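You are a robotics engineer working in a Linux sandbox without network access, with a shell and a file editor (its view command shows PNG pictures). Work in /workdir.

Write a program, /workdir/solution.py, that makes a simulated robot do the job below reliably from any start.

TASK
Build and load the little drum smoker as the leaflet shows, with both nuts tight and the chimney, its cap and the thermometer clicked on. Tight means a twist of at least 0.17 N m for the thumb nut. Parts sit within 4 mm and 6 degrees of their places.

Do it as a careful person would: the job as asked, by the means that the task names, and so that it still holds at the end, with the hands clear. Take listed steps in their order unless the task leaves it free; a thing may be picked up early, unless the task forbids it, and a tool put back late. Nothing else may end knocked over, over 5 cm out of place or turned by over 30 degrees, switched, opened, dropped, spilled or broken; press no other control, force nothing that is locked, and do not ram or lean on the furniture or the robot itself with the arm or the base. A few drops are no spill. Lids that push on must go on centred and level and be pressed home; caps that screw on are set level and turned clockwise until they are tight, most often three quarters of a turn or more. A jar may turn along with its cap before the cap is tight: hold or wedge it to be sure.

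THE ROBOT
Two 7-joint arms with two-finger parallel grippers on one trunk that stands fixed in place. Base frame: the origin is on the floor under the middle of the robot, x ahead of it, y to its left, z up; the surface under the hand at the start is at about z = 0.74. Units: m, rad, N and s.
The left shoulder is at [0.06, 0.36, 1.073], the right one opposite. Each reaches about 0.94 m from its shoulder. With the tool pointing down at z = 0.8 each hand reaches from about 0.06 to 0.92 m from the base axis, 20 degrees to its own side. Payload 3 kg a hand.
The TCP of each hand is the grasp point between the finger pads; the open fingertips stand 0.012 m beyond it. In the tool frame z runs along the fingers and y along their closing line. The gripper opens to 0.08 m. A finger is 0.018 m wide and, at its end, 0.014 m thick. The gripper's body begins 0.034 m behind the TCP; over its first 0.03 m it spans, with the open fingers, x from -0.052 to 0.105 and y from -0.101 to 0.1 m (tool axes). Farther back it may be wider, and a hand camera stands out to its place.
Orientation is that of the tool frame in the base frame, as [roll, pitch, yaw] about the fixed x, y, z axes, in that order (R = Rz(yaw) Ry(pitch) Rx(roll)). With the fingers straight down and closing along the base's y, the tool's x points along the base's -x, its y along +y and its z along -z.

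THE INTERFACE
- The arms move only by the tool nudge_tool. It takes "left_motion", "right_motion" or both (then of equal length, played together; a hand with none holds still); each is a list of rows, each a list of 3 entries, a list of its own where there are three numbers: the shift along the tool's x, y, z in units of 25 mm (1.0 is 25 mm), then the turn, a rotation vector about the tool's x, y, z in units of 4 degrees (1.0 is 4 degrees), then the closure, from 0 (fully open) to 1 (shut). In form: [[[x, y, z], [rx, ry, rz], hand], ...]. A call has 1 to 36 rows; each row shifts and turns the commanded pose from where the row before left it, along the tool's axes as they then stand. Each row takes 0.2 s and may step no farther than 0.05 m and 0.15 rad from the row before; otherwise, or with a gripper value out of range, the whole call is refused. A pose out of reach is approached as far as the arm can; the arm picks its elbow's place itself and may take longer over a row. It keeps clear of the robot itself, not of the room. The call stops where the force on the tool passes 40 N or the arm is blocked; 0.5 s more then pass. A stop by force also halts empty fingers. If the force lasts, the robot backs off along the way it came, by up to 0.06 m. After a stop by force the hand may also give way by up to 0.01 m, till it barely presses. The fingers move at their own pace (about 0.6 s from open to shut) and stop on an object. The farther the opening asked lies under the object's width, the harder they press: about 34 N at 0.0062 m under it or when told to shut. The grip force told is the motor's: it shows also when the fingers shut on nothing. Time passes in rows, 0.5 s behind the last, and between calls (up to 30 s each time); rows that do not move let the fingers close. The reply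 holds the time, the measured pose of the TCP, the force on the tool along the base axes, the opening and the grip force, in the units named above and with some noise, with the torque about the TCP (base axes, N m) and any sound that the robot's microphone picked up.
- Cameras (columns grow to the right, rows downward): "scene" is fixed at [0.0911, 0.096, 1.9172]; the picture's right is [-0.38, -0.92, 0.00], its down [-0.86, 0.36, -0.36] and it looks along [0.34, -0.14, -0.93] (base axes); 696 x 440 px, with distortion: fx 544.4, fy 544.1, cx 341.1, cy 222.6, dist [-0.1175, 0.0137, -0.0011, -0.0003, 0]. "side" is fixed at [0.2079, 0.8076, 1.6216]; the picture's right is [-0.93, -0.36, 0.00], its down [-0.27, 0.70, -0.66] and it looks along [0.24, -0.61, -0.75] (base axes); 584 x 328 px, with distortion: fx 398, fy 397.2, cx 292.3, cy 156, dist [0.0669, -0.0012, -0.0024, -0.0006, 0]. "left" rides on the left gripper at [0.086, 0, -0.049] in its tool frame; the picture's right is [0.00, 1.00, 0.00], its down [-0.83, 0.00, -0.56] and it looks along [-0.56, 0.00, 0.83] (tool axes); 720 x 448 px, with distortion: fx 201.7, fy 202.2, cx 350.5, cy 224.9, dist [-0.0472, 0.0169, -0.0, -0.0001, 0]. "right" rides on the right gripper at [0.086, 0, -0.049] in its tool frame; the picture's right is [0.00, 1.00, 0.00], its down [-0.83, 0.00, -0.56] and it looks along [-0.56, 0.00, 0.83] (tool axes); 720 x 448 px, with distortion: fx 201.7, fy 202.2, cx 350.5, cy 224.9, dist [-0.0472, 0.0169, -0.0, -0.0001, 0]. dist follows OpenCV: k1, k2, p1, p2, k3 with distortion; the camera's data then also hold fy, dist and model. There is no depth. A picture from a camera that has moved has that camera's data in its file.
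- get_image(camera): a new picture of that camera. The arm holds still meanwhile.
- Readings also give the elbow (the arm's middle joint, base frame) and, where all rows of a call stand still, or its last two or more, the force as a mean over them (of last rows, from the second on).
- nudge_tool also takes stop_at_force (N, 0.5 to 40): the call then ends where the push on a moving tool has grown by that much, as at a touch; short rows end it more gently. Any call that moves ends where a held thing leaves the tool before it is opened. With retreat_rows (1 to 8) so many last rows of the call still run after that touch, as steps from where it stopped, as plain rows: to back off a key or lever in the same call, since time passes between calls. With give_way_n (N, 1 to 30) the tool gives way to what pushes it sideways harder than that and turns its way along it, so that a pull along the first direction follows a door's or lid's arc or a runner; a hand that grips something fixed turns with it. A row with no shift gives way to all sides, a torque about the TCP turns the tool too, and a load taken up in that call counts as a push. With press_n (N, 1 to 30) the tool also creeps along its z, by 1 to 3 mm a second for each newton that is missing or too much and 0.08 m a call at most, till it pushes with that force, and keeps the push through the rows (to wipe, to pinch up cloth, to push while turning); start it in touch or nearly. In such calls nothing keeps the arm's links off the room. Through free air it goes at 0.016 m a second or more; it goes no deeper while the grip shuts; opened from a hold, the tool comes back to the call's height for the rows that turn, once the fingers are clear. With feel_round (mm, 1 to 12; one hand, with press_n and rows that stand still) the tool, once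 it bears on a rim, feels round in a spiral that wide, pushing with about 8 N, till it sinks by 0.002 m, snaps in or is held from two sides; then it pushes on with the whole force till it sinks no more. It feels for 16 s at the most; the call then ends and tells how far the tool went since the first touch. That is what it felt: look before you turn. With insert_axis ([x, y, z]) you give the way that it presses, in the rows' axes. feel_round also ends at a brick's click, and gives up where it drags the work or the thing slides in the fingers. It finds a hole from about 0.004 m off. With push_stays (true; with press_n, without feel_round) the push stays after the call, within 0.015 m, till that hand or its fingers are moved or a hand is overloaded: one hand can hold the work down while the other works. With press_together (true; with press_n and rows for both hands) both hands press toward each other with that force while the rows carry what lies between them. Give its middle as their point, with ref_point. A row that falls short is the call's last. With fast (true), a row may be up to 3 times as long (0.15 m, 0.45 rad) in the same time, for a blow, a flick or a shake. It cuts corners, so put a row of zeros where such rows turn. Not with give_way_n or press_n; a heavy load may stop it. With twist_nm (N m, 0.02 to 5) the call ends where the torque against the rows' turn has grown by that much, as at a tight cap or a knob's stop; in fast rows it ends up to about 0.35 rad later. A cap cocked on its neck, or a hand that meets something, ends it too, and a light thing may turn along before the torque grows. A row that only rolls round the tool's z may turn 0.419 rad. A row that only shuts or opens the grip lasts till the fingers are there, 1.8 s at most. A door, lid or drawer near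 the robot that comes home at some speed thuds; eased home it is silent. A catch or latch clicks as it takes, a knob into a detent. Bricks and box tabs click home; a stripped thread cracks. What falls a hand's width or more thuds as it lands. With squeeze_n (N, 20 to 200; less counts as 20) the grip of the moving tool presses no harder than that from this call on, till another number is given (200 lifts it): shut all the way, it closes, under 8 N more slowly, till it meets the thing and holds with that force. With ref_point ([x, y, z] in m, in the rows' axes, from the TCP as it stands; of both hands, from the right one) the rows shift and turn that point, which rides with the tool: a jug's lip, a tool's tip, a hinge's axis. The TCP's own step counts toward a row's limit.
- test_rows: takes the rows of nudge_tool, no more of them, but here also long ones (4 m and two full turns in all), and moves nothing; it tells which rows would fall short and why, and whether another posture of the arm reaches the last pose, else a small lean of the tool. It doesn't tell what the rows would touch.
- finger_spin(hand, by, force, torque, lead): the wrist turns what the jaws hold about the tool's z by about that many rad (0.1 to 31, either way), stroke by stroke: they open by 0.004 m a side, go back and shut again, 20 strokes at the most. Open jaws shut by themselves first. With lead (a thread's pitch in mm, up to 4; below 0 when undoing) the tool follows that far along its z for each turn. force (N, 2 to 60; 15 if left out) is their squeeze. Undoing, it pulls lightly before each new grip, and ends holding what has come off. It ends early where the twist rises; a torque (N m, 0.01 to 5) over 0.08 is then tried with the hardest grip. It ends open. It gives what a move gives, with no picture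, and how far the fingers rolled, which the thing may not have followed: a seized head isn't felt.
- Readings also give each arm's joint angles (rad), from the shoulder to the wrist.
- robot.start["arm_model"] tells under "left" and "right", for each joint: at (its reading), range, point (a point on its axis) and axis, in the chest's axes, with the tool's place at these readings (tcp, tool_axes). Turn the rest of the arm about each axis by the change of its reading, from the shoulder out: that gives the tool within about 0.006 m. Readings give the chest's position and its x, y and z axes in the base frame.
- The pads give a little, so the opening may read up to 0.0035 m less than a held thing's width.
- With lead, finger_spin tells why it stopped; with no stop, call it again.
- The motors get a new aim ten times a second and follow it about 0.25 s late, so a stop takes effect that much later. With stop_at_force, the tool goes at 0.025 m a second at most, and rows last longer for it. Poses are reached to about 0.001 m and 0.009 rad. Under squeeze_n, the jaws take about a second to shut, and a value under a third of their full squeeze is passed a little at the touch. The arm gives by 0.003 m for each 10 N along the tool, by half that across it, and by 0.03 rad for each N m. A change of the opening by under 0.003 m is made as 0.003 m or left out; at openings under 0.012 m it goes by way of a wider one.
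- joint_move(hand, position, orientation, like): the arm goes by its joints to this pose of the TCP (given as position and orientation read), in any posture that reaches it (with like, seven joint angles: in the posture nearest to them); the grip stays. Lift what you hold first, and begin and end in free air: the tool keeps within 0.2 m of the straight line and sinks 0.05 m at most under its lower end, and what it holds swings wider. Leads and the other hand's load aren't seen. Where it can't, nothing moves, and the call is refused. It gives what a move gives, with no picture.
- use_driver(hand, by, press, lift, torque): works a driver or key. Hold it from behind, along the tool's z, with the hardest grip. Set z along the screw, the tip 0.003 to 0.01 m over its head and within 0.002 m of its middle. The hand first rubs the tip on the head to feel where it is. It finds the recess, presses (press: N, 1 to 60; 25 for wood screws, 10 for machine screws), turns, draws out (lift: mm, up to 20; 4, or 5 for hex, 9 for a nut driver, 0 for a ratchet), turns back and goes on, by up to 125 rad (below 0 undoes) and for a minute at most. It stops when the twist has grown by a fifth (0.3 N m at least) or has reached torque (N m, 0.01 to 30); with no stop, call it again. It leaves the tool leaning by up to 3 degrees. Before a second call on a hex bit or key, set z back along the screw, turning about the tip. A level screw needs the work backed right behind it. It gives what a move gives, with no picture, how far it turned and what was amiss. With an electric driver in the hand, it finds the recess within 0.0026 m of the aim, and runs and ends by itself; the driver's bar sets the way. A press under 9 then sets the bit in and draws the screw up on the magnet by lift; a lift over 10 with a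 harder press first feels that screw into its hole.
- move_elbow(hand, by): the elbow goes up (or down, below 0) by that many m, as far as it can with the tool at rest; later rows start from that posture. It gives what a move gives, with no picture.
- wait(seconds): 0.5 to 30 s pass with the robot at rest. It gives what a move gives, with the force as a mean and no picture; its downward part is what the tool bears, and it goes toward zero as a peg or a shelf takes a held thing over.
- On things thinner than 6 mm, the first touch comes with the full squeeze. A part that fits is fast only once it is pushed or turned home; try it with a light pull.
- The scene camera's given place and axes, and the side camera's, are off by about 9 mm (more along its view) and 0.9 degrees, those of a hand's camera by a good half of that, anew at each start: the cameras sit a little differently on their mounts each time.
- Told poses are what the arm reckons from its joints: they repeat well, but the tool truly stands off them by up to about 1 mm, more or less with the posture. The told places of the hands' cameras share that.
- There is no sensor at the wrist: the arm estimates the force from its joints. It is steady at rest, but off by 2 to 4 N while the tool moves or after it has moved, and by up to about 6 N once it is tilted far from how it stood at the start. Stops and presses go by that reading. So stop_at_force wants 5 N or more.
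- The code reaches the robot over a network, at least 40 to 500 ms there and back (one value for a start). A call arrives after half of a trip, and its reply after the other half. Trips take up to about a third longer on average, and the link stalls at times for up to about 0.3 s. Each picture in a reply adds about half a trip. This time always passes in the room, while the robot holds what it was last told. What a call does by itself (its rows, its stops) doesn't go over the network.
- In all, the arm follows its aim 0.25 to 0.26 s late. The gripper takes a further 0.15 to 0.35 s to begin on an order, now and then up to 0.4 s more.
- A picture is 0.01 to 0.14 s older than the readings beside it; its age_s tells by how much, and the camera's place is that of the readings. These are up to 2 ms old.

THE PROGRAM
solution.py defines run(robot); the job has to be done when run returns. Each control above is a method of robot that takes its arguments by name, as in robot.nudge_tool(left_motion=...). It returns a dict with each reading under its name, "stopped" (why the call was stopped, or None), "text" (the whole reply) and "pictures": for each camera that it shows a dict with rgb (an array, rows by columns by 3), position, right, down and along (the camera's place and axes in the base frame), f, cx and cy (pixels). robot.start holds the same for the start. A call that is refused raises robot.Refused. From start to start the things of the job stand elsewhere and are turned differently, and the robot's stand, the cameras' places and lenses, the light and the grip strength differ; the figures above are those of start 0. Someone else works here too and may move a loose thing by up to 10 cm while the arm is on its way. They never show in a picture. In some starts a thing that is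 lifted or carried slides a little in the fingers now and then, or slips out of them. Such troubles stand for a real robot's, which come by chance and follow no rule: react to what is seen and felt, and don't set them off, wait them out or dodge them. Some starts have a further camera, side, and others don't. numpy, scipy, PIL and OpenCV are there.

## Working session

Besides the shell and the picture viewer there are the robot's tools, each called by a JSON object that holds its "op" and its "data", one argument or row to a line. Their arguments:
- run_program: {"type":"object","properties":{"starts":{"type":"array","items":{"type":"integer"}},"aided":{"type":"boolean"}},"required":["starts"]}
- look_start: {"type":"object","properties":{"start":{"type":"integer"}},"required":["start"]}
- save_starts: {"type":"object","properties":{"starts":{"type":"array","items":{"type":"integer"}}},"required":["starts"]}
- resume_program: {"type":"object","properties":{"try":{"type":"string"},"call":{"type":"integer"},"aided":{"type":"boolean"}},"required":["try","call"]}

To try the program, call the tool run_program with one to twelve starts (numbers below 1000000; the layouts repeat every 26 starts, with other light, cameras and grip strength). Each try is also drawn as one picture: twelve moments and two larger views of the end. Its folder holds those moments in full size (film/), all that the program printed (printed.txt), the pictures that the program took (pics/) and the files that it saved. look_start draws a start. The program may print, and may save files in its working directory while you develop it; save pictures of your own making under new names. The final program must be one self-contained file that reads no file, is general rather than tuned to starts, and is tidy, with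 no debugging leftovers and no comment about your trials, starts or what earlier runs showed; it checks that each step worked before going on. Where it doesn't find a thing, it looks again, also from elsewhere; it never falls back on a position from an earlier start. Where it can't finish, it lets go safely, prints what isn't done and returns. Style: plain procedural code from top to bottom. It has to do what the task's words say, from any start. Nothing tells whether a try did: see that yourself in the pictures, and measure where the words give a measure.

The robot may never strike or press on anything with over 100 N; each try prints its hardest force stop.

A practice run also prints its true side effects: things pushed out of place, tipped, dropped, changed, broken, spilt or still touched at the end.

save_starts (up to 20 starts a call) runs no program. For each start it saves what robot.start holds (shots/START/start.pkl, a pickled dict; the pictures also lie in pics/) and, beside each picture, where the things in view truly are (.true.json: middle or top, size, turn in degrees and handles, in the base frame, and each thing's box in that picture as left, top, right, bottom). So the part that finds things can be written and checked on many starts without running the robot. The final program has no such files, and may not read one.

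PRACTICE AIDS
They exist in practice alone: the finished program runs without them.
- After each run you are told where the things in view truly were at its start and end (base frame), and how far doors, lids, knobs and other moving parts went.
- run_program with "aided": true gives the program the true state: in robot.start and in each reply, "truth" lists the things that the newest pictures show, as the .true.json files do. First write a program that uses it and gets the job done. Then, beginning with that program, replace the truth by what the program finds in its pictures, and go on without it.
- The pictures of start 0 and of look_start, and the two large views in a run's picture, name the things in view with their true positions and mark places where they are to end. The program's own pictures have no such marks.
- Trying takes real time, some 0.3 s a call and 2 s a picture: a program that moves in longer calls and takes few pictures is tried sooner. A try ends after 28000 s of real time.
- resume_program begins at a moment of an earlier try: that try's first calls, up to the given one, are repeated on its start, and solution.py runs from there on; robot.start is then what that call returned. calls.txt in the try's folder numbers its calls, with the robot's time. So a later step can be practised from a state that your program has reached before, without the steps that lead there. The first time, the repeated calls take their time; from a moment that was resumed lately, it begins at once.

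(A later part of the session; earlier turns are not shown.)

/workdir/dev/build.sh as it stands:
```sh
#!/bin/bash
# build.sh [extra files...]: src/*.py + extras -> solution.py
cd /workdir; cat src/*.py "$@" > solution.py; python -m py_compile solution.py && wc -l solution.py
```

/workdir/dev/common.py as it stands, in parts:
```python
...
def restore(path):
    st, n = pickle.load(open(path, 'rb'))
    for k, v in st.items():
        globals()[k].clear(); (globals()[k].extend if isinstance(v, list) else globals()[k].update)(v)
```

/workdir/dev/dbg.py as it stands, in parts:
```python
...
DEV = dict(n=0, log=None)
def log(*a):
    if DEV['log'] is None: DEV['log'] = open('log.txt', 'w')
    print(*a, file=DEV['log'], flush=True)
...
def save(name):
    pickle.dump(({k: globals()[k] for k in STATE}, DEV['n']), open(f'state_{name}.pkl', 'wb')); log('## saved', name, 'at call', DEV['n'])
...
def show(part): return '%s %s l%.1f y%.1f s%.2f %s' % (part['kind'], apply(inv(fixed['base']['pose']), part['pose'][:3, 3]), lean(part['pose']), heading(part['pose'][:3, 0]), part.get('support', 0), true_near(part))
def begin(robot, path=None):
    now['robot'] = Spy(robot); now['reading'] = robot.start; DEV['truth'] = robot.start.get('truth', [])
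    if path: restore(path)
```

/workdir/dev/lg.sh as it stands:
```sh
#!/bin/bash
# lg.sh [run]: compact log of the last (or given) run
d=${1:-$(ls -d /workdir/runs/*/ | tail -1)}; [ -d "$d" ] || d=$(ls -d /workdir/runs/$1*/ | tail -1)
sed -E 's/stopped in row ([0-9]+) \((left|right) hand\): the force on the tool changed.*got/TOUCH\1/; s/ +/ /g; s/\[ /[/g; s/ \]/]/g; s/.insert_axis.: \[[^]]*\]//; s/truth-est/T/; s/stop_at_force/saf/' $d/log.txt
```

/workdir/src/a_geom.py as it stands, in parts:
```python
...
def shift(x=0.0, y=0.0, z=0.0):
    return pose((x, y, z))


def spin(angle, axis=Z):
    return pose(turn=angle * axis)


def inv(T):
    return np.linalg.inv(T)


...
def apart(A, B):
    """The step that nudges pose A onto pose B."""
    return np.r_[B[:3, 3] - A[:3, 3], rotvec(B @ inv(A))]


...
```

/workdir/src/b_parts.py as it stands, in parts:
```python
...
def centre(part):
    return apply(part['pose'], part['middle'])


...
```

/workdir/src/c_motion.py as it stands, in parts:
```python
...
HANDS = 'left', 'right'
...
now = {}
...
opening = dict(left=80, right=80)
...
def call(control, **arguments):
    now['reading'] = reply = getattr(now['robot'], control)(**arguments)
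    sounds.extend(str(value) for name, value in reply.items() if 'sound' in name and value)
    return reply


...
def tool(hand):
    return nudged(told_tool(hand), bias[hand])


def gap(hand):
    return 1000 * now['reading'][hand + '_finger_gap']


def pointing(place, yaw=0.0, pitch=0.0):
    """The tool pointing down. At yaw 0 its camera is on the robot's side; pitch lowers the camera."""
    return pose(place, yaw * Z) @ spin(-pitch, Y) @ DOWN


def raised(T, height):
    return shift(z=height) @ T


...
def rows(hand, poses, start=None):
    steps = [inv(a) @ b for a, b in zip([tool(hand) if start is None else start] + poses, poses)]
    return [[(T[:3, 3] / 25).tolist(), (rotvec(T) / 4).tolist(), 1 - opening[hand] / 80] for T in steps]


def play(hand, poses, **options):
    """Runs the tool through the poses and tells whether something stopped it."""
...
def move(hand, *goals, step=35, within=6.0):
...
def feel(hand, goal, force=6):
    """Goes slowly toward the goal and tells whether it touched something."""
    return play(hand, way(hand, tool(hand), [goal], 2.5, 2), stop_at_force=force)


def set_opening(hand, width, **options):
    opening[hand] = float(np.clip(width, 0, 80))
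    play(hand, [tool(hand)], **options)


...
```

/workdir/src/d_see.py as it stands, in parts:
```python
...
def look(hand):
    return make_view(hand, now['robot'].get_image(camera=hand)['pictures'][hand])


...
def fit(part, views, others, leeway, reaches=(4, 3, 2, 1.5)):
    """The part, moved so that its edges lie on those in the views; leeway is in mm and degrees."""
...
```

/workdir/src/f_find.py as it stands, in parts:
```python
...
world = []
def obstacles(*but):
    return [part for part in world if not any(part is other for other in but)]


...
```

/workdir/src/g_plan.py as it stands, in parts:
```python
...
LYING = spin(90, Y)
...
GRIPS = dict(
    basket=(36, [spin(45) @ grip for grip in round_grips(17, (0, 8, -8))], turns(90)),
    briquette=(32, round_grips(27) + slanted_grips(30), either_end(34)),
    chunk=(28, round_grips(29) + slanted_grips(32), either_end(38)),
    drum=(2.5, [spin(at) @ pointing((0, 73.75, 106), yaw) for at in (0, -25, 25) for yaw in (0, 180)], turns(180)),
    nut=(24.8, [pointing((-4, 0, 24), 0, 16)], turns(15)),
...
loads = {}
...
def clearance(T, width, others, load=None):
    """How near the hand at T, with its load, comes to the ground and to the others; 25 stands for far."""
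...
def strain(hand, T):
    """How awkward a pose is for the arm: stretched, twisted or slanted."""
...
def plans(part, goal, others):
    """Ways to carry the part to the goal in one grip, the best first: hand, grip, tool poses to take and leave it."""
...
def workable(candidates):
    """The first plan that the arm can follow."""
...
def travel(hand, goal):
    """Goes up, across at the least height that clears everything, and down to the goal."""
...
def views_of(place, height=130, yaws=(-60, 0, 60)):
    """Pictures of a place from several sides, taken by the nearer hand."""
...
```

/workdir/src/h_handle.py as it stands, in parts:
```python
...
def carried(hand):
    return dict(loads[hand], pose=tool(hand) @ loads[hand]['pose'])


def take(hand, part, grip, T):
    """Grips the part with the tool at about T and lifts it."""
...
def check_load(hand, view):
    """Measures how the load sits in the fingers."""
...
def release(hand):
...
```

{"op": "resume_program", "data": {
  "try": "016_start0",
  "call": 200,
  "aided": true
}}

```text
start 0: the program ran to its end; ended at 697 s after 35 calls; force stops 0; side effects: smoker nut1 is still touched; picture: runs/017_start0/film.png
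truly, at the start (base frame, m): charcoal basket middle [0.438, -0.307, 0.762], turned 93.0 degrees; briquette middle [0.725, -0.139, 0.769], turned -84.0 degrees; briquette middle [0.665, -0.139, 0.769], turned -124.0 degrees; briquette middle [0.551, -0.165, 0.769], turned -143.0 degrees; briquette middle [0.39, -0.141, 0.769], turned -10.0 degrees; hickory chunk middle [0.456, -0.203, 0.771], turned -74.0 degrees; smoker drum middle [0.505, 0.456, 0.812], turned -4.0 degrees; hanging rod middle [0.411, 0.12, 0.767], turned -90.0 degrees; hanging rod middle [0.466, 0.12, 0.767], turned -90.0 degrees; sausage hanger middle [0.537, 0.26, 0.817], turned 0.0 degrees; sausage hanger middle [0.577, 0.26, 0.817], turned 0.0 degrees; sausage hanger middle [0.617, 0.26, 0.817], turned 0.0 degrees; sausage hanger middle [0.657, 0.26, 0.817], turned 0.0 degrees; smoker lid middle [0.707, -0.313, 0.785], turned -146.0 degrees; thumb nut middle [0.373, 0.0, 0.763], turned 140.0 degrees; thumb nut middle [0.472, -0.005, 0.763], turned -90.0 degrees
truly, at the end (base frame, m): charcoal basket middle [0.611, 0.056, 0.79], turned 90.0 degrees; briquette middle [0.612, 0.013, 0.8], turned -26.0 degrees; briquette middle [0.611, 0.1, 0.8], turned -144.0 degrees; briquette middle [0.652, 0.056, 0.8], turned 81.0 degrees; hickory chunk middle [0.611, 0.055, 0.802], turned -75.0 degrees; smoker drum middle [0.613, 0.058, 0.882], turned -92.0 degrees; hanging rod middle [0.411, 0.12, 0.767], turned -90.0 degrees; hanging rod middle [0.466, 0.12, 0.767], turned -90.0 degrees; sausage hanger middle [0.537, 0.26, 0.817], turned 0.0 degrees; sausage hanger middle [0.577, 0.26, 0.817], turned 0.0 degrees; sausage hanger middle [0.617, 0.26, 0.817], turned 0.0 degrees; sausage hanger middle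 [0.657, 0.26, 0.817], turned 0.0 degrees; smoker lid middle [0.707, -0.313, 0.785], turned -146.0 degrees; thumb nut middle [0.373, 0.0, 0.763], turned 140.0 degrees; thumb nut middle [0.617, 0.174, 0.837], turned 147.0 degrees; chimney middle [0.375, -0.202, 0.766], turned 16.0 degrees
```

```bash
cd /workdir && dev/lg.sh | grep -v -E "^[0-9]+ pic" | sed 's/array//g'
```

```text
201 t476 l nudge 36 [-122.6 2.9 99.2] y-120 l14.5 F [2.3 0.5 1.3] Mz0.00 gap 23.8/34 
 M [-0.15, 0.06, 0.0] lag -0.12
[(([617., 173., 841.]), 148.0)] [(([616., 56., 882.]), -90.0)]
203 t487 l nudge 36 [-122.2 2. 100.6] y-120 l14.3 F [-3.7 2.3 1.3] Mz0.06 gap 23.8/33 
 M [-0.24, -0.02, 0.06] lag 0.16
204 t496 l nudge 36 [-122.8 3.5 99.3] y-120 l14.4 F [-1.5 -1.1 0.9] Mz0.11 gap 23.8/33 
 M [-0.02, 0.13, 0.11] lag 0.09
205 t506 l nudge 36 [-122.8 3. 100.5] y-120 l14.8 F [-0.4 -1.7 0.9] Mz0.02 gap 23.8/33 
 M [-0.03, 0.07, 0.02] lag -0.36
206 t517 l nudge 36 [-123.5 3.3 98.5] y-120 l14.5 F [1.7 0.7 1.2] Mz-0.07 gap 23.8/34 
 M [-0.02, 0.03, -0.07] lag 0.14
[(([617., 173., 840.]), 26.0)] [(([616., 57., 882.]), -90.0)]
208 t528 l nudge 36 [-122.4 2.2 101.] y-120 l14.7 F [-3.5 0.3 0.6] Mz-0.01 gap 23.8/34 
 M [-0.21, -0.04, -0.01] lag -0.11
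209 t538 l nudge 36 [-123. 3. 99.9] y-120 l14.4 F [-0.7 -0.4 2.8] Mz0.02 gap 23.8/33 
 M [0.03, 0.23, 0.02] lag -0.02
210 t549 l nudge 36 [-123.2 3.1 100.3] y-120 l14.3 F [-1.7 0.7 3.7] Mz-0.01 gap 23.8/33 
 M [-0.07, -0.09, -0.01] lag 0.21
211 t559 l nudge 36 [-122.3 2.2 98.5] y-120 l14.4 F [-2.6 -0.7 2.] Mz0.06 gap 23.8/33 
 M [0.03, 0.14, 0.06] lag -0.15
[(([617., 174., 838.]), -96.0)] [(([615., 57., 882.]), -90.0)]
213 t570 l nudge 36 [-122.9 3.2 99.7] y-120 l14.7 F [-2.9 -0.2 0.7] Mz0.05 gap 23.8/33 
 M [-0.12, 0.06, 0.05] lag 0.06
214 t580 l nudge 36 [-122.8 2.5 99.8] y-120 l14.3 F [-4. 0.5 2.1] Mz0.08 gap 23.8/34 
 M [-0.28, -0.03, 0.08] lag 0.06
215 t590 l nudge 36 [-123. 2.8 99.3] y-120 l14.8 F [-3.8 0.2 1.2] Mz0.03 gap 23.8/34 
 M [-0.12, 0.05, 0.03] lag -0.24
216 t600 l nudge 36 [-123.6 3.8 100.] y-119 l14.6 F [-2.6 1.3 1.9] Mz0.13 gap 23.8/33 
 M [0.06, -0.08, 0.13] lag 0.59
[(([618., 174., 837.]), 160.0)] [(([615., 58., 882.]), -91.0)]
218 t610 l nudge 36 [-123.8 3.1 102.1] y-120 l14.3 F [-2.1 4.1 8.4] Mz0.13 gap 23.7/33 
 M [0.06, 0.27, 0.13] lag -0.23
[(([617., 174., 837.]), 152.0)] [(([615., 58., 882.]), -91.0)]
220 t621 l nudge 36 [-121.5 2.5 97.6] y-120 l14.5 F [1.1 2.3 0.7] Mz0.21 gap 23.8/34 
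 M [-0.25, 0.22, 0.21] lag 0.09
[(([618., 174., 837.]), 151.0)] [(([614., 58., 882.]), -91.0)]
222 t631 l nudge 36 [-123.5 3.3 100.] y-120 l14.7 F [-3.5 2.5 3.] Mz0.27 gap 23.8/33 
 M [-0.14, -0.06, 0.27] lag 0.04
[(([618., 174., 837.]), 151.0)] [(([614., 58., 882.]), -91.0)]
224 t642 l nudge 36 [-122.5 3. 99.3] y-120 l14.3 F [-2.2 1.9 1.6] Mz0.20 gap 23.8/33 
 M [-0.11, 0.09, 0.2] lag -0.03
[(([618., 174., 837.]), 150.0)] [(([614., 58., 882.]), -91.0)]
226 t652 l nudge 36 [-122.5 2.9 99.8] y-120 l14.7 F [-2.8 1.5 2.6] Mz0.22 gap 23.8/34 
 M [-0.02, 0.04, 0.22] lag 0.17
[(([618., 174., 837.]), 149.0)] [(([614., 58., 882.]), -91.0)]
228 t663 l nudge 36 [-123.7 3.1 100.7] y-120 l14.4 F [-3.9 2.8 3.4] Mz0.27 gap 23.8/32 
 M [-0.16, 0.03, 0.27] lag -0.53
[(([617., 174., 837.]), 149.0)] [(([613., 58., 882.]), -91.0)]
230 t674 l nudge 36 [-122.1 2.5 98.8] y-120 l14.5 F [-3.5 2.6 2.2] Mz0.18 gap 23.8/33 
 M [-0.1, 0.17, 0.18] lag 0.18
[(([617., 174., 837.]), 148.0)] [(([613., 58., 882.]), -91.0)]
232 t685 l nudge 36 [-123.3 3.4 99.9] y-120 l14.5 F [-1.3 2.6 -0.4] Mz0.12 gap 23.8/34 
 M [-0.12, 0.17, 0.12] lag 0.26
[(([617., 174., 837.]), 147.0)] [(([613., 58., 882.]), -92.0)]
234 t696 l nudge 36 [-122.1 2.3 100.1] y-120 l14.4 F [-1.6 1.7 1.4] Mz0.25 gap 23.8/34 
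 M [-0.13, 0.22, 0.25] lag -0.17
[(([617., 174., 837.]), 147.0)] [(([613., 58., 882.]), -92.0)]
## saved stopped at call 235
```

```bash
cd /workdir && cat > dev/x4.py <<'E'

def tr(n): return [(np.array(t['centre']) * 1000, t['yaw']) for t in DEV['truth'] if n in t['name'] and t['centre'][2] > 0.8]
def run(robot):
    begin(robot, '/workdir/runs/017_start0/state_stopped.pkl')
    base = world[0]; S = base['pose']; hand = 'left'
    A = S @ shift(-119, 0.5, 73); G = pointing((-6, 0, 26.5), 0, 14.5)
    arc = lambda a, b, n: [A @ spin(y) @ G for y in np.linspace(a, b, n + 1)[1:]]
    def at(): return apart(A @ G, tool(hand))[5]
    def trial(width, th, n):
        set_opening(hand, 32)
        play(hand, arc(at(), 25, 8)); set_opening(hand, width)
        m0 = now['reading']['left_torque']
        st = play(hand, arc(25, -25, n), twist_nm=th)
        log('>> width', width, 'th', th, 'rows', n, 'stopped', st, 'at %.1f' % at(), m0, now['reading']['left_torque'], now['reading']['left_wrist_force'])
    for th in 0.1, 0.15, 0.2, 0.25: trial(32, th, 16)
    for th in 0.15, 0.2, 0.25, 0.3, 0.35, 0.4, 0.5: trial(0, th, 16)
    look(hand); log('>>', tr('nut'), tr('drum'))
    G = pointing((-6, 0, 23), 0, 13); 
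    set_opening(hand, 32); move(hand, A @ spin(-25) @ G, step=2)
    for th in 0.3, 0.4, 0.5, 0.6: trial(0, th, 16)
    look(hand); log('>>', tr('nut'), tr('drum'))
    call('wait', seconds=3); log('>>', now['reading']['text'])
E
dev/build.sh dev/dbg.py dev/x4.py
```

```text
1100 solution.py
```

{"op": "resume_program", "data": {
  "try": "017_start0",
  "call": 235,
  "aided": true
}}

```text
start 0: the program ran to its end; ended at 850 s after 65 calls; force stops 0; side effects: smoker nut1 is still touched; picture: runs/018_start0/film.png
truly, at the start (base frame, m): charcoal basket middle [0.438, -0.307, 0.762], turned 93.0 degrees; briquette middle [0.725, -0.139, 0.769], turned -84.0 degrees; briquette middle [0.665, -0.139, 0.769], turned -124.0 degrees; briquette middle [0.551, -0.165, 0.769], turned -143.0 degrees; briquette middle [0.39, -0.141, 0.769], turned -10.0 degrees; hickory chunk middle [0.456, -0.203, 0.771], turned -74.0 degrees; smoker drum middle [0.505, 0.456, 0.812], turned -4.0 degrees; hanging rod middle [0.411, 0.12, 0.767], turned -90.0 degrees; hanging rod middle [0.466, 0.12, 0.767], turned -90.0 degrees; sausage hanger middle [0.537, 0.26, 0.817], turned 0.0 degrees; sausage hanger middle [0.577, 0.26, 0.817], turned 0.0 degrees; sausage hanger middle [0.617, 0.26, 0.817], turned 0.0 degrees; sausage hanger middle [0.657, 0.26, 0.817], turned 0.0 degrees; smoker lid middle [0.707, -0.313, 0.785], turned -146.0 degrees; thumb nut middle [0.373, 0.0, 0.763], turned 140.0 degrees; thumb nut middle [0.472, -0.005, 0.763], turned -90.0 degrees
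truly, at the end (base frame, m): charcoal basket middle [0.61, 0.057, 0.79], turned 90.0 degrees; briquette middle [0.61, 0.014, 0.8], turned -26.0 degrees; briquette middle [0.611, 0.1, 0.8], turned -144.0 degrees; briquette middle [0.651, 0.056, 0.8], turned 81.0 degrees; hickory chunk middle [0.61, 0.056, 0.802], turned -76.0 degrees; smoker drum middle [0.612, 0.058, 0.882], turned -92.0 degrees; hanging rod middle [0.411, 0.12, 0.767], turned -90.0 degrees; hanging rod middle [0.466, 0.12, 0.767], turned -90.0 degrees; sausage hanger middle [0.537, 0.26, 0.817], turned 0.0 degrees; sausage hanger middle [0.577, 0.26, 0.817], turned 0.0 degrees; sausage hanger middle [0.617, 0.26, 0.817], turned 0.0 degrees; sausage hanger middle [0.657, 0.26, 0.817], turned 0.0 degrees; smoker lid middle [0.707, -0.313, 0.785], turned -146.0 degrees; thumb nut middle [0.373, 0.0, 0.763], turned 140.0 degrees; thumb nut middle [0.617, 0.174, 0.837], turned 142.0 degrees; chimney middle [0.375, -0.202, 0.766], turned 14.0 degrees
```

```bash
cd /workdir && dev/lg.sh | grep -v -E "^[0-9]+ " | sed 's/array//g' | head -40
```

```text
>> width 32 th 0.1 rows 16 stopped True at 15.4 [-0.13, 0.2, -0.01] [-0.1, 0.18, 0.0] [1.0, 1.5, 0.4]
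>> width 32 th 0.15 rows 16 stopped True at 16.2 [-0.13, 0.19, 0.01] [-0.29, 0.01, 0.08] [-0.3, 2.6, 0.4]
>> width 32 th 0.2 rows 16 stopped False at -24.9 [-0.14, 0.11, 0.0] [-0.37, 0.27, 0.07] [2.0, 2.9, 0.6]
>> width 32 th 0.25 rows 16 stopped False at -24.9 [-0.1, 0.2, 0.05] [-0.18, 0.06, -0.01] [0.3, 1.2, 1.2]
>> width 0 th 0.15 rows 16 stopped True at 23.9 [-0.19, 0.2, 0.11] [-0.17, 0.26, -0.06] [3.2, -0.3, 2.3]
>> width 0 th 0.2 rows 16 stopped True at 21.0 [-0.09, 0.03, 0.01] [-0.24, 0.04, -0.21] [0.0, 3.0, 0.8]
>> width 0 th 0.25 rows 16 stopped True at -3.8 [-0.26, -0.01, 0.14] [-0.21, 0.19, -0.07] [2.0, 3.5, 0.7]
>> width 0 th 0.3 rows 16 stopped True at -19.6 [-0.09, 0.05, 0.05] [-0.12, 0.25, -0.1] [2.9, 1.7, -0.6]
>> width 0 th 0.35 rows 16 stopped True at -20.4 [-0.07, -0.05, 0.07] [-0.1, 0.03, 0.14] [0.4, 0.9, 0.2]
>> width 0 th 0.4 rows 16 stopped True at -19.7 [-0.07, 0.26, -0.05] [-0.28, 0.13, -0.04] [2.1, 1.7, 0.2]
>> width 0 th 0.5 rows 16 stopped False at -24.3 [-0.23, 0.19, 0.05] [-0.09, -0.05, 0.38] [-0.7, 0.9, 5.5]
>> [(([618., 174., 837.]), 144.0)] [(([612., 58., 882.]), -92.0)]
>> width 0 th 0.3 rows 16 stopped True at -0.8 [-0.17, 0.12, 0.04] [-0.09, 0.11, -0.13] [1.0, 2.9, 1.3]
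>> width 0 th 0.4 rows 16 stopped False at -24.7 [-0.18, 0.22, 0.18] [-0.14, -0.03, 0.33] [2.2, 0.8, 0.0]
>> width 0 th 0.5 rows 16 stopped False at -24.8 [-0.25, 0.05, 0.03] [-0.08, 0.05, 0.26] [0.0, 0.8, 0.3]
>> width 0 th 0.6 rows 16 stopped False at -24.6 [-0.17, 0.02, 0.01] [-0.03, -0.03, 0.27] [-0.6, 1.2, -0.5]
>> [(([617., 174., 837.]), 142.0)] [(([612., 58., 882.]), -92.0)]
>> clock: 849.8
left_position: [0.6198, 0.1801, 0.8478]
left_orientation: [3.136, 0.227, 1.138]
left_wrist_force: [-1.9, 1.0, 1.1]
left_mean force: [-0.88, 0.43, 0.32]
left_torque: [0.03, 0.2, 0.09]
left_finger_gap: 0.024
left_finger_force: 34.6
left_joint angles: [-0.274, 0.541, 0.552, 2.053, -0.082, 0.663, -1.717]
left_elbow: [0.2858, 0.3789, 1.308]
right_position: [0.4046, -0.4496, 1.1014]
right_orientation: [-3.138, -0.003, -3.14]
right_wrist_force: [-1.2, 0.3, -0.1]
right_mean force: [-1.15, 0.27, -0.03]
right_torque: [0.1, -0.18, -0.04]
right_finger_gap: 0.0404
right_finger_force: 0.1
right_joint angles: [-0.494, -0.641, 0.211, 2.581, 0.131, 1.194, -0.374]
right_elbow: [-0.0411, -0.2858, 1.3749]
chest position: [-0.0, -0.0, 1.0731]
chest axes: [[1.0, 0.0, 0.0], [0.0, 1.0, 0.0], [0.0, 0.0, 1.0]]
```

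```bash
cd /workdir && cat > dev/x4.py <<'E'

def tr(n): return [(np.array(t['centre']) * 1000, t['yaw']) for t in DEV['truth'] if n in t['name'] and t['centre'][2] > 0.8]
def run(robot):
    begin(robot, '/workdir/runs/017_start0/state_stopped.pkl')
    base = world[0]; S = base['pose']; hand = 'left'
    A = S @ shift(-119, 1, 73)
    for name, G, width, n in (('open', (-6, 26.5, 14.5), 32, 8), ('fast', (-6, 26.5, 14.5), 0, 6), ('slow', (-6, 26.5, 14.5), 0, 20), ('fast17', (-6, 26.5, 14.5), 17.5, 6),
                              ('deep', (-6, 22, 12.5), 0, 8), ('centred', (-2, 26.5, 15), 0, 8), ('weak', (-6, 26.5, 14.5), 21, 8), ('open', (-6, 26.5, 14.5), 32, 8)):
        sw = 20 if name not in ('deep', 'centred') else 10
        G = pointing((G[0], 0, G[1]), 0, G[2]); ms = []
        for k in range(8):
            motion, last = [], tool(hand)
            for w, yaws in (32, [-sw]), (32, np.linspace(-sw, sw, 7)[1:]), (width, [sw]), (width, np.linspace(sw, -sw, n + 1)[1:]):
                opening[hand] = w; poses = [A @ spin(yaw) @ G for yaw in yaws]
                if k == 0 and not motion: set_opening(hand, 32); move(hand, poses[0], step=3); last = tool(hand)
                motion += rows(hand, poses, last); last = poses[-1]
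            r = call('nudge_tool', left_motion=motion)
            M = np.array(r['left_torque']) + np.cross(tool(hand)[:3, 3] - A[:3, 3], r['left_wrist_force']) / 1000
            ms.append(M[2])
        look(hand); log('>>', name, np.round(ms, 2).tolist(), 'mean %.3f sd %.3f' % (np.mean(ms), np.std(ms)), r['left_finger_force'], tr('nut'), tr('drum'))
E
dev/build.sh dev/dbg.py dev/x4.py
```

```text
1098 solution.py
```

{"op": "resume_program", "data": {
  "try": "017_start0",
  "call": 235,
  "aided": true
}}

```text
start 0: the program ran to its end; ended at 1039 s after 88 calls; force stops 0; side effects: none; picture: runs/019_start0/film.png
truly, at the start (base frame, m): charcoal basket middle [0.438, -0.307, 0.762], turned 93.0 degrees; briquette middle [0.725, -0.139, 0.769], turned -84.0 degrees; briquette middle [0.665, -0.139, 0.769], turned -124.0 degrees; briquette middle [0.551, -0.165, 0.769], turned -143.0 degrees; briquette middle [0.39, -0.141, 0.769], turned -10.0 degrees; hickory chunk middle [0.456, -0.203, 0.771], turned -74.0 degrees; smoker drum middle [0.505, 0.456, 0.812], turned -4.0 degrees; hanging rod middle [0.411, 0.12, 0.767], turned -90.0 degrees; hanging rod middle [0.466, 0.12, 0.767], turned -90.0 degrees; sausage hanger middle [0.537, 0.26, 0.817], turned 0.0 degrees; sausage hanger middle [0.577, 0.26, 0.817], turned 0.0 degrees; sausage hanger middle [0.617, 0.26, 0.817], turned 0.0 degrees; sausage hanger middle [0.657, 0.26, 0.817], turned 0.0 degrees; smoker lid middle [0.707, -0.313, 0.785], turned -146.0 degrees; thumb nut middle [0.373, 0.0, 0.763], turned 140.0 degrees; thumb nut middle [0.472, -0.005, 0.763], turned -90.0 degrees
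truly, at the end (base frame, m): charcoal basket middle [0.609, 0.058, 0.79], turned 89.0 degrees; briquette middle [0.609, 0.015, 0.8], turned -27.0 degrees; briquette middle [0.61, 0.102, 0.8], turned -145.0 degrees; briquette middle [0.65, 0.057, 0.8], turned 80.0 degrees; hickory chunk middle [0.609, 0.057, 0.802], turned -76.0 degrees; smoker drum middle [0.611, 0.06, 0.882], turned -93.0 degrees; hanging rod middle [0.411, 0.12, 0.767], turned -90.0 degrees; hanging rod middle [0.466, 0.12, 0.767], turned -90.0 degrees; sausage hanger middle [0.537, 0.26, 0.817], turned 0.0 degrees; sausage hanger middle [0.577, 0.26, 0.817], turned 0.0 degrees; sausage hanger middle [0.617, 0.26, 0.817], turned 0.0 degrees; sausage hanger middle [0.657, 0.26, 0.817], turned 0.0 degrees; smoker lid middle [0.707, -0.313, 0.785], turned -146.0 degrees; thumb nut middle [0.373, 0.0, 0.763], turned 140.0 degrees; thumb nut middle [0.618, 0.176, 0.837], turned 137.0 degrees; chimney middle [0.374, -0.202, 0.766], turned 180.0 degrees
```

```bash
cd /workdir && dev/lg.sh | grep -v -E "^[0-9]+ " | sed 's/array//g' | head -40
```

```text
>> open [0.05, 0.12, 0.15, 0.02, -0.05, 0.01, 0.05, 0.03] mean 0.047 sd 0.060 0.0 [(([618., 174., 837.]), 146.0)] [(([613., 58., 882.]), -92.0)]
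>> fast [0.4, 0.17, 0.45, 0.21, 0.34, 0.33, 0.22, 0.13] mean 0.282 sd 0.108 33.8 [(([618., 174., 837.]), 144.0)] [(([612., 58., 882.]), -92.0)]
>> slow [0.2, 0.32, 0.31, 0.14, 0.23, 0.3, 0.28, 0.34] mean 0.264 sd 0.066 34.5 [(([617., 174., 837.]), 141.0)] [(([612., 59., 882.]), -92.0)]
>> fast17 [0.14, 0.38, 0.3, 0.17, 0.27, 0.21, 0.04, 0.32] mean 0.229 sd 0.105 33.3 [(([617., 175., 837.]), 140.0)] [(([611., 59., 882.]), -92.0)]
>> deep [0.35, 0.34, 0.29, 0.33, 0.27, 0.39, 0.3, 0.33] mean 0.325 sd 0.034 34.5 [(([619., 175., 837.]), 138.0)] [(([611., 59., 882.]), -93.0)]
>> centred [0.23, 0.18, 0.22, 0.26, 0.17, 0.25, 0.32, 0.3] mean 0.240 sd 0.050 34.0 [(([618., 175., 837.]), 137.0)] [(([611., 60., 882.]), -93.0)]
>> weak [0.16, 0.17, 0.21, 0.22, 0.1, 0.17, 0.21, 0.23] mean 0.184 sd 0.041 19.5 [(([618., 176., 837.]), 137.0)] [(([611., 60., 882.]), -93.0)]
>> open [0.05, 0.12, 0.08, -0.06, 0.16, 0.09, 0.15, 0.04] mean 0.079 sd 0.067 0.1 [(([618., 176., 837.]), 137.0)] [(([611., 60., 882.]), -93.0)]
```

```bash
cd /workdir && python - <<'E'
s=open('dev/x4.py').read()
a=s.index("    for name, G, width, n in"); b=s.index("        G = pointing((G[0]")
s=s[:a]+'''    for name, G, width, n in (('open', (-6, 22, 12.5), 32, 6), ('deep', (-6, 22, 12.5), 0, 6), ('deeper', (-7, 19, 11), 0, 6), ('deep4', (-4, 22.5, 14), 0, 6),
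                              ('mid', (-6, 24, 13), 0, 6), ('off8', (-8.5, 22, 11), 0, 6), ('shallow', (-6, 26.5, 14.5), 0, 6), ('deep', (-6, 22, 12.5), 0, 6), ('open', (-6, 22, 12.5), 32, 6)):
        sw = 10
'''+s[b:].replace("range(8)","range(12)").replace("ms.append(M[2])","ms.append(M[2]); fs.append(r['left_wrist_force'])").replace("ms = []","ms = []; fs = []").replace("r['left_finger_force'], tr","np.mean(fs, 0), gap(hand), tr")
open('dev/x4.py','w').write(s)
E
dev/build.sh dev/dbg.py dev/x4.py
```

```text
1098 solution.py
```

{"op": "resume_program", "data": {
  "try": "017_start0",
  "call": 235,
  "aided": true
}}

```text
start 0: the program ran to its end; ended at 1200 s after 135 calls; force stops 0; side effects: none; picture: runs/020_start0/film.png
truly, at the start (base frame, m): charcoal basket middle [0.438, -0.307, 0.762], turned 93.0 degrees; briquette middle [0.725, -0.139, 0.769], turned -84.0 degrees; briquette middle [0.665, -0.139, 0.769], turned -124.0 degrees; briquette middle [0.551, -0.165, 0.769], turned -143.0 degrees; briquette middle [0.39, -0.141, 0.769], turned -10.0 degrees; hickory chunk middle [0.456, -0.203, 0.771], turned -74.0 degrees; smoker drum middle [0.505, 0.456, 0.812], turned -4.0 degrees; hanging rod middle [0.411, 0.12, 0.767], turned -90.0 degrees; hanging rod middle [0.466, 0.12, 0.767], turned -90.0 degrees; sausage hanger middle [0.537, 0.26, 0.817], turned 0.0 degrees; sausage hanger middle [0.577, 0.26, 0.817], turned 0.0 degrees; sausage hanger middle [0.617, 0.26, 0.817], turned 0.0 degrees; sausage hanger middle [0.657, 0.26, 0.817], turned 0.0 degrees; smoker lid middle [0.707, -0.313, 0.785], turned -146.0 degrees; thumb nut middle [0.373, 0.0, 0.763], turned 140.0 degrees; thumb nut middle [0.472,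 -0.005, 0.763], turned -90.0 degrees
truly, at the end (base frame, m): charcoal basket middle [0.609, 0.06, 0.79], turned 88.0 degrees; briquette middle [0.608, 0.017, 0.8], turned -27.0 degrees; briquette middle [0.61, 0.103, 0.8], turned -145.0 degrees; briquette middle [0.649, 0.059, 0.8], turned 80.0 degrees; hickory chunk middle [0.608, 0.059, 0.802], turned -77.0 degrees; smoker drum middle [0.61, 0.062, 0.882], turned -94.0 degrees; hanging rod middle [0.412, 0.12, 0.767], turned -90.0 degrees; hanging rod middle [0.467, 0.12, 0.767], turned -90.0 degrees; sausage hanger middle [0.537, 0.26, 0.817], turned 0.0 degrees; sausage hanger middle [0.577, 0.26, 0.817], turned 0.0 degrees; sausage hanger middle [0.617, 0.26, 0.817], turned 0.0 degrees; sausage hanger middle [0.657, 0.26, 0.817], turned 0.0 degrees; smoker lid middle [0.707, -0.313, 0.785], turned -146.0 degrees; thumb nut middle [0.373, 0.0, 0.763], turned 140.0 degrees; thumb nut middle [0.619, 0.177, 0.837], turned 134.0 degrees; chimney middle [0.374, -0.202, 0.766], turned 180.0 degrees
```

```bash
cd /workdir && dev/lg.sh | grep -v -E "^[0-9]+ " | sed 's/array//g' | head -40
```

```text
>> open [0.12, 0.11, 0.07, 0.14, 0.12, 0.08, 0.14, 0.11, 0.14, 0.11, 0.16, 0.02] mean 0.109 sd 0.037 [0.6 1.3 0.7] 31.9 [(([618., 174., 837.]), 146.0)] [(([613., 58., 882.]), -92.0)]
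>> deep [0.3, 0.34, 0.23, 0.23, 0.27, 0.3, 0.31, 0.21, 0.31, 0.32, 0.33, 0.3] mean 0.288 sd 0.040 [2.4 1.2 0.9] 23.8 [(([618., 175., 837.]), 143.0)] [(([612., 59., 882.]), -92.0)]
>> deeper [0.22, 0.19, 0.29, 0.19, 0.29, 0.32, 0.21, 0.28, 0.29, 0.28, 0.39, 0.33] mean 0.272 sd 0.058 [0.3 2.2 1.] 24.0 [(([618., 175., 837.]), 141.0)] [(([612., 60., 882.]), -92.0)]
>> deep4 [0.27, 0.49, 0.24, 0.34, 0.5, 0.35, 0.22, 0.26, 0.23, 0.3, 0.28, 0.4] mean 0.324 sd 0.092 [0.8 1.2 1.4] 23.8 [(([618., 176., 837.]), 138.0)] [(([611., 60., 882.]), -93.0)]
>> mid [0.23, 0.18, 0.22, 0.28, 0.13, 0.28, 0.29, 0.33, 0.34, 0.28, 0.31, 0.24] mean 0.259 sd 0.061 [1.3 1.2 0.8] 23.8 [(([618., 176., 837.]), 137.0)] [(([611., 60., 882.]), -93.0)]
>> off8 [0.26, 0.37, 0.31, 0.24, 0.38, 0.23, 0.31, 0.21, 0.29, 0.18, 0.38, 0.32] mean 0.290 sd 0.064 [-0.9 1.9 1.3] 23.8 [(([618., 177., 837.]), 136.0)] [(([611., 61., 882.]), -93.0)]
>> shallow [0.2, 0.14, 0.18, 0.34, 0.23, 0.29, 0.26, 0.34, 0.35, 0.22, -0.01, 0.28] mean 0.236 sd 0.096 [1.1 2. 1.4] 23.8 [(([618., 177., 837.]), 135.0)] [(([610., 61., 882.]), -93.0)]
>> deep [0.34, 0.31, 0.37, 0.32, 0.35, 0.3, 0.21, 0.3, 0.38, 0.27, 0.2, 0.23] mean 0.298 sd 0.059 [-0.7 1.8 1.6] 23.8 [(([619., 177., 837.]), 134.0)] [(([610., 62., 882.]), -94.0)]
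>> open [0.06, 0.18, 0.11, 0.09, 0.09, 0.07, 0.12, 0.04, 0.08, 0.05, 0.21, 0.13] mean 0.102 sd 0.050 [1.4 1.5 0.2] 31.9 [(([619., 177., 837.]), 134.0)] [(([610., 62., 882.]), -94.0)]
```

```bash
cd /workdir && cat > dev/x4.py <<'E'

def tr(n): return [t['yaw'] for t in DEV['truth'] if n in t['name'] and t['centre'][2] > 0.8]
def run(robot):
    begin(robot, '/workdir/runs/017_start0/state_stopped.pkl')
    base = world[0]; S = base['pose']; hand = 'left'
    A = S @ shift(-118.5, 0.5, 73)
    for name, G, width, sw, count in (('run', (-6, 26.5, 14.5), 0, 30, 4), ('weak', (-6, 22, 12.5), 22.3, 10, 16), ('weak2', (-6, 22, 12.5), 21, 10, 6), ('full', (-6, 22, 12.5), 0, 10, 10), ('undo', (-6, 22, 12.5), 0, -10, 8)):
        G = pointing((G[0], 0, G[1]), 0, G[2]); ms = []
        for k in range(count):
            motion, last = [], tool(hand)
            for w, yaws in (32, [-sw]), (32, np.linspace(-sw, sw, 9)[1:]), (width, [sw]), (width, np.linspace(sw, -sw, 9)[1:]):
                opening[hand] = w; poses = [A @ spin(yaw) @ G for yaw in yaws]
                if k == 0 and not motion: set_opening(hand, 32); move(hand, poses[0], step=3); last = tool(hand)
                motion += rows(hand, poses, last); last = poses[-1]
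            r = call('nudge_tool', left_motion=motion)
            M = np.array(r['left_torque']) + np.cross(tool(hand)[:3, 3] - A[:3, 3], r['left_wrist_force']) / 1000
            look(hand); ms.append('%d:%.2f' % (tr('nut')[0] - tr('drum')[0], M[2]))
        log('>>', name, r['left_finger_force'], *ms)
E
dev/build.sh dev/dbg.py dev/x4.py
```

```text
1096 solution.py
```

{"op": "resume_program", "data": {
  "try": "017_start0",
  "call": 213,
  "aided": true
}}

```text
start 0: the program ran to its end; ended at 849 s after 98 calls; force stops 0; side effects: smoker nut1 is still touched; picture: runs/021_start0/film.png
truly, at the start (base frame, m): charcoal basket middle [0.438, -0.307, 0.762], turned 93.0 degrees; briquette middle [0.725, -0.139, 0.769], turned -84.0 degrees; briquette middle [0.665, -0.139, 0.769], turned -124.0 degrees; briquette middle [0.551, -0.165, 0.769], turned -143.0 degrees; briquette middle [0.39, -0.141, 0.769], turned -10.0 degrees; hickory chunk middle [0.456, -0.203, 0.771], turned -74.0 degrees; smoker drum middle [0.505, 0.456, 0.812], turned -4.0 degrees; hanging rod middle [0.411, 0.12, 0.767], turned -90.0 degrees; hanging rod middle [0.466, 0.12, 0.767], turned -90.0 degrees; sausage hanger middle [0.537, 0.26, 0.817], turned 0.0 degrees; sausage hanger middle [0.577, 0.26, 0.817], turned 0.0 degrees; sausage hanger middle [0.617, 0.26, 0.817], turned 0.0 degrees; sausage hanger middle [0.657, 0.26, 0.817], turned 0.0 degrees; smoker lid middle [0.707, -0.313, 0.785], turned -146.0 degrees; thumb nut middle [0.373, 0.0, 0.763], turned 140.0 degrees; thumb nut middle [0.472, -0.005, 0.763], turned -90.0 degrees
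truly, at the end (base frame, m): charcoal basket middle [0.614, 0.06, 0.79], turned 89.0 degrees; briquette middle [0.614, 0.016, 0.8], turned -26.0 degrees; briquette middle [0.615, 0.103, 0.8], turned -144.0 degrees; briquette middle [0.655, 0.058, 0.8], turned 80.0 degrees; hickory chunk middle [0.613, 0.058, 0.802], turned -76.0 degrees; smoker drum middle [0.614, 0.06, 0.882], turned -91.0 degrees; hanging rod middle [0.412, 0.12, 0.767], turned -90.0 degrees; hanging rod middle [0.467, 0.12, 0.767], turned -90.0 degrees; sausage hanger middle [0.537, 0.26, 0.817], turned 0.0 degrees; sausage hanger middle [0.577, 0.26, 0.817], turned 0.0 degrees; sausage hanger middle [0.617, 0.26, 0.817], turned 0.0 degrees; sausage hanger middle [0.657, 0.26, 0.817], turned 0.0 degrees; smoker lid middle [0.707, -0.313, 0.785], turned -146.0 degrees; thumb nut middle [0.373, 0.0, 0.763], turned 140.0 degrees; thumb nut middle [0.617, 0.176, 0.837], turned 159.0 degrees; chimney middle [0.374, -0.202, 0.766], turned 180.0 degrees
```

```bash
cd /workdir && dev/lg.sh | grep -v -E "^[0-9]+ " | sed 's/array//g' | head -40
```

```text
>> run 34.1 175:0.18 114:0.01 54:0.14 -6:0.08
>> weak 20.1 -26:0.06 -47:-0.03 -66:0.06 -86:0.11 261:0.07 260:0.19 259:0.11 258:0.13 258:0.13 257:0.23 257:0.08 257:0.20 256:0.14 256:0.15 256:0.09 255:0.18
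>> weak2 19.9 255:0.17 255:0.06 254:0.16 254:0.22 253:0.14 253:0.16
>> full 33.9 250:0.20 249:0.16 249:0.20 248:0.17 248:0.16 247:0.31 247:0.04 246:0.23 246:0.29 245:0.37
>> undo 33.8 246:-0.07 246:-0.08 247:-0.05 247:-0.16 248:0.04 249:-0.09 249:0.01 250:0.01
```

```bash
cd /workdir && cat > dev/x5.py <<'E'

def part_of(kind, k=0): return [p for p in world if p['kind'] == kind and not p.get('home')][k]
def follow(host, views, leeway, extra=[]):
    h2 = fit(host, views, obstacles(host) + extra, leeway, (4, 3, 2, 1.5))
    log('host', apart(host['pose'], h2['pose']), h2['support'])
    D = h2['pose'] @ inv(host['pose'])
    for p in world:
        if p.get('home'): p['pose'] = D @ p['pose']
def put(part, host, offset, via):
    goal = host['pose'] @ offset
    cands = plans(part, goal, obstacles(part)); log('plans', part['kind'], len(cands))
    hand, grip, T, leave = workable(cands)
    take(hand, part, grip, T)
    offset = inv(host['pose']) @ leave @ inv(grip)
    at = lambda v: host['pose'] @ shift(*v) @ offset @ inv(loads[hand]['pose'])
    travel(hand, raised(at(via[0]), 9))
    view = look(hand); keep = loads[hand]
    check_load(hand, view); loads[hand] = keep
    follow(host, [view], (1, 1, 1, 0.1, 0.1, 0.3), [carried(hand)])
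    move(hand, at(via[0]), step=5, within=1)
    for v in via[1:] + [(0, 0, -4)]:
        touched = feel(hand, at(v))
        log('down', touched, apart(at((0, 0, 0)), tool(hand)))
    part = release(hand)
    views = [look(hand)]
    p2 = fit(part, views, obstacles(part), (2, 2, 1, 2, 2, 2), (3, 2, 1.5))
    log('set', show(p2), apart(host['pose'] @ offset, p2['pose']))
    part.update(p2, home=True)
    return part

def run(robot):
    t0 = time.time()
    begin(robot, '/workdir/runs/014_start0/state_drum.pkl')
    base = world[0]; base['home'] = True; drum = [p for p in world if p['kind'] == 'drum'][0]
    move('left', raised(tool('left'), 30))
    follow(drum, views_of(centre(drum), 120), (2, 2, 1, 0.2, 0.2, 2))
    for y in 24, -24:
        put(part_of('rod'), drum, shift(0, y, 102) @ LYING, [(0, -y * 0.4, 27), (0, -y * 0.4, 11), (0, 0, 11)])
    save('rods')
    for x in 42, 14, -14, -42:
        put(part_of('hanger'), drum, shift(x, 0, 107), [(0, 0, 92)])
    save('hangers')
    lid = put(part_of('lid'), drum, shift(0, 0, 108), [(0, 0, 18)]); save('lid')
    log('real', time.time() - t0)
E
dev/build.sh dev/dbg.py dev/x5.py
```

```text
1122 solution.py
```

{"op": "resume_program", "data": {
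  "try": "014_start0",
  "call": 176,
  "aided": true
}}

```text
start 0: the program crashed; ended at 431 s after 27 calls; force stops 0; side effects: none; picture: runs/022_start0/film.png
truly, at the start (base frame, m): charcoal basket middle [0.438, -0.307, 0.762], turned 93.0 degrees; briquette middle [0.725, -0.139, 0.769], turned -84.0 degrees; briquette middle [0.665, -0.139, 0.769], turned -124.0 degrees; briquette middle [0.551, -0.165, 0.769], turned -143.0 degrees; briquette middle [0.39, -0.141, 0.769], turned -10.0 degrees; hickory chunk middle [0.456, -0.203, 0.771], turned -74.0 degrees; smoker drum middle [0.505, 0.456, 0.812], turned -4.0 degrees; hanging rod middle [0.411, 0.12, 0.767], turned -90.0 degrees; hanging rod middle [0.466, 0.12, 0.767], turned -90.0 degrees; sausage hanger middle [0.537, 0.26, 0.817], turned 0.0 degrees; sausage hanger middle [0.577, 0.26, 0.817], turned 0.0 degrees; sausage hanger middle [0.617, 0.26, 0.817], turned 0.0 degrees; sausage hanger middle [0.657, 0.26, 0.817], turned 0.0 degrees; smoker lid middle [0.707, -0.313, 0.785], turned -146.0 degrees; thumb nut middle [0.373, 0.0, 0.763], turned 140.0 degrees; thumb nut middle [0.472, -0.005, 0.763], turned -90.0 degrees
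truly, at the end (base frame, m): charcoal basket middle [0.617, 0.055, 0.79], turned 91.0 degrees; briquette middle [0.618, 0.012, 0.8], turned -25.0 degrees; briquette middle [0.575, 0.055, 0.8], turned -109.0 degrees; briquette middle [0.617, 0.099, 0.8], turned -143.0 degrees; briquette middle [0.659, 0.055, 0.8], turned 81.0 degrees; hickory chunk middle [0.617, 0.054, 0.802], turned -75.0 degrees; smoker drum middle [0.617, 0.055, 0.882], turned -90.0 degrees; hanging rod middle [0.641, 0.055, 0.925], turned -90.0 degrees; hanging rod middle [0.466, 0.12, 0.767], turned -90.0 degrees; sausage hanger middle [0.537, 0.26, 0.817], turned 0.0 degrees; sausage hanger middle [0.577, 0.26, 0.817], turned 0.0 degrees; sausage hanger middle [0.617, 0.26, 0.817], turned 0.0 degrees; sausage hanger middle [0.657, 0.26, 0.817], turned 0.0 degrees; smoker lid middle [0.707, -0.313, 0.785], turned -146.0 degrees; thumb nut middle [0.373, 0.0, 0.763], turned 140.0 degrees; thumb nut middle [0.472, -0.005, 0.763], turned -90.0 degrees
Traceback (most recent call last):
  File "solution.py", line 1116, in run
    put(part_of('rod'), drum, shift(0, y, 102) @ LYING, [(0, -y * 0.4, 27), (0, -y * 0.4, 11), (0, 0, 11)])
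    ~~~^^^^^^^^^^^^^^^^^^^^^^^^^^^^^^^^^^^^^^^^^^^^^^^^^^^^^^^^^^^^^^^^^^^^^^^^^^^^^^^^^^^^^^^^^^^^^^^^^^^^
  File "solution.py", line 1090, in put
    hand, grip, T, leave = workable(cands)
    ^^^^^^^^^^^^^^^^^^^^
TypeError: cannot unpack non-iterable NoneType object
```

```bash
cd /workdir; dev/lg.sh | grep -v -E "^[0-9]+ (pic|t[0-9]+ . nudge [0-9]+ \[)"
```

```text
host [-0.4 -0.2 -0.3 0. 0. -0.1] 0.653241075642617
plans rod 6
above rod [-64.1 -205.2 14.3] l90.0 y-90.0 s0.62 T [0.4 0.5 1.1] tilt 12 yaw -90.0 [0.1 -0.6 -0.4 -0. 0. -0.]
187 t406 l nudge 25 {'saf': 8} [-64. -205.5 17.2] y-90 l0.1 F [2.9 1. -0.7] Mz0.15 gap 22.3/0 
at rod [-64.8 -205.2 15.4] l90.0 y89.9 s0.72 T [0.4 -0.1 0.1] tilt 12 yaw -90.0 [0. 0.7 1.1 0. -0. -0.]
load [-1.2 0. 0.1 -0. 0.4 -0.] 0.89 in hand [-0.8 0. 2.2] was rod [0.5 14.1 209.4] l90.1 y148.3 s0.00 T [1.1 0.5 0.1] tilt 12 yaw -89.0
 now rod [1.8 14.2 209.3] l90.5 y105.3 s0.89 T [1.1 1.8 0.2] tilt 12 yaw -89.0
host [0.4 0.2 0.1 -0. -0. 0.1] 0.676798897429255
197 t422 l nudge 7 {'saf': 6} [1.4 14.5 185.6] y-89 l0.3 F [1.4 1.7 -0.4] Mz0.09 gap 8.9/34 
down False [-9.5 -0.7 10.9 0.1 0.1 0.3]
198 t423 l nudge 4 {'saf': 6} [0.9 23.9 185.1] y-90 l0.3 F [0.8 0.8 -0.9] Mz-0.05 gap 8.9/34 
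down False [-0.1 -0.2 10.4 0.1 0.1 -0.2]
199 t426 l nudge 6 {'saf': 6} [0.9 24.2 175.] y-90 l0.1 F [0.3 0.8 2.] Mz0.04 gap 8.9/34 TOUCH6 
down True [0.2 -0.2 0.3 -0. -0.2 -0.2]
set rod [0.2 23.7 173.1] l90.5 y76.1 s0.72 T [1.2 -0.1 0.3] tilt 15 yaw -90.0 [-0.1 -0. 0.2 0.5 -0.2 -0.3]
plans rod 0
```

```bash
cd /workdir/dev && cat > t23.py <<'E'
from common import *
restore('/workdir/runs/014_start0/state_drum.pkl')
drum=[p for p in world if p['kind']=='drum'][0]
for part in [p for p in world if p['kind']=='rod']:
    print(part['pose'])
    w,grips,alike=GRIPS['rod']
    for g in grips:
        T=part['pose']@g; print(T[2,1],[ (o['kind'],round(clearance(T,22,[o]),1)) for o in obstacles(part) if clearance(T,22,[o])<clearance(T,22,[])],clearance(T,22,[]),[strain(h,T) for h in HANDS])
E
python t23.py
```

```text
[[ -0.     1.     0.   410.55]
 [ -0.     0.    -1.   120.06]
 [ -1.    -0.     0.   766.3 ]
 [  0.     0.     0.     1.  ]]
-9.739049045129748e-08 [] 5.10359511617321 [np.float64(0.010554502199209111), inf]
-9.739049045129746e-08 [] 4.897960958553426 [np.float64(1.0105545795753164), inf]
-9.739049045129746e-08 [] 4.9015777398750515 [np.float64(1.0079905679264765), inf]
[[ -0.     1.     0.   465.6 ]
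 [  0.     0.    -1.   120.97]
 [ -1.    -0.    -0.   767.98]
 [  0.     0.     0.     1.  ]]
-1.1567906803013721e-10 [('base', np.float64(-8.9)), ('basket', np.float64(5.5)), ('drum', np.float64(-7.2))] 6.787181423735888 [np.float64(0.01737580805329756), inf]
-1.156790680301372e-10 [('base', np.float64(-4.2)), ('drum', np.float64(-2.0))] 6.581356593854139 [np.float64(1.0170512787575807), inf]
-1.156790680301372e-10 [('base', np.float64(-13.1)), ('basket', np.float64(1.7)), ('drum', np.float64(-13.7))] 6.5808988328658415 [np.float64(1.0173757953208562), inf]
```

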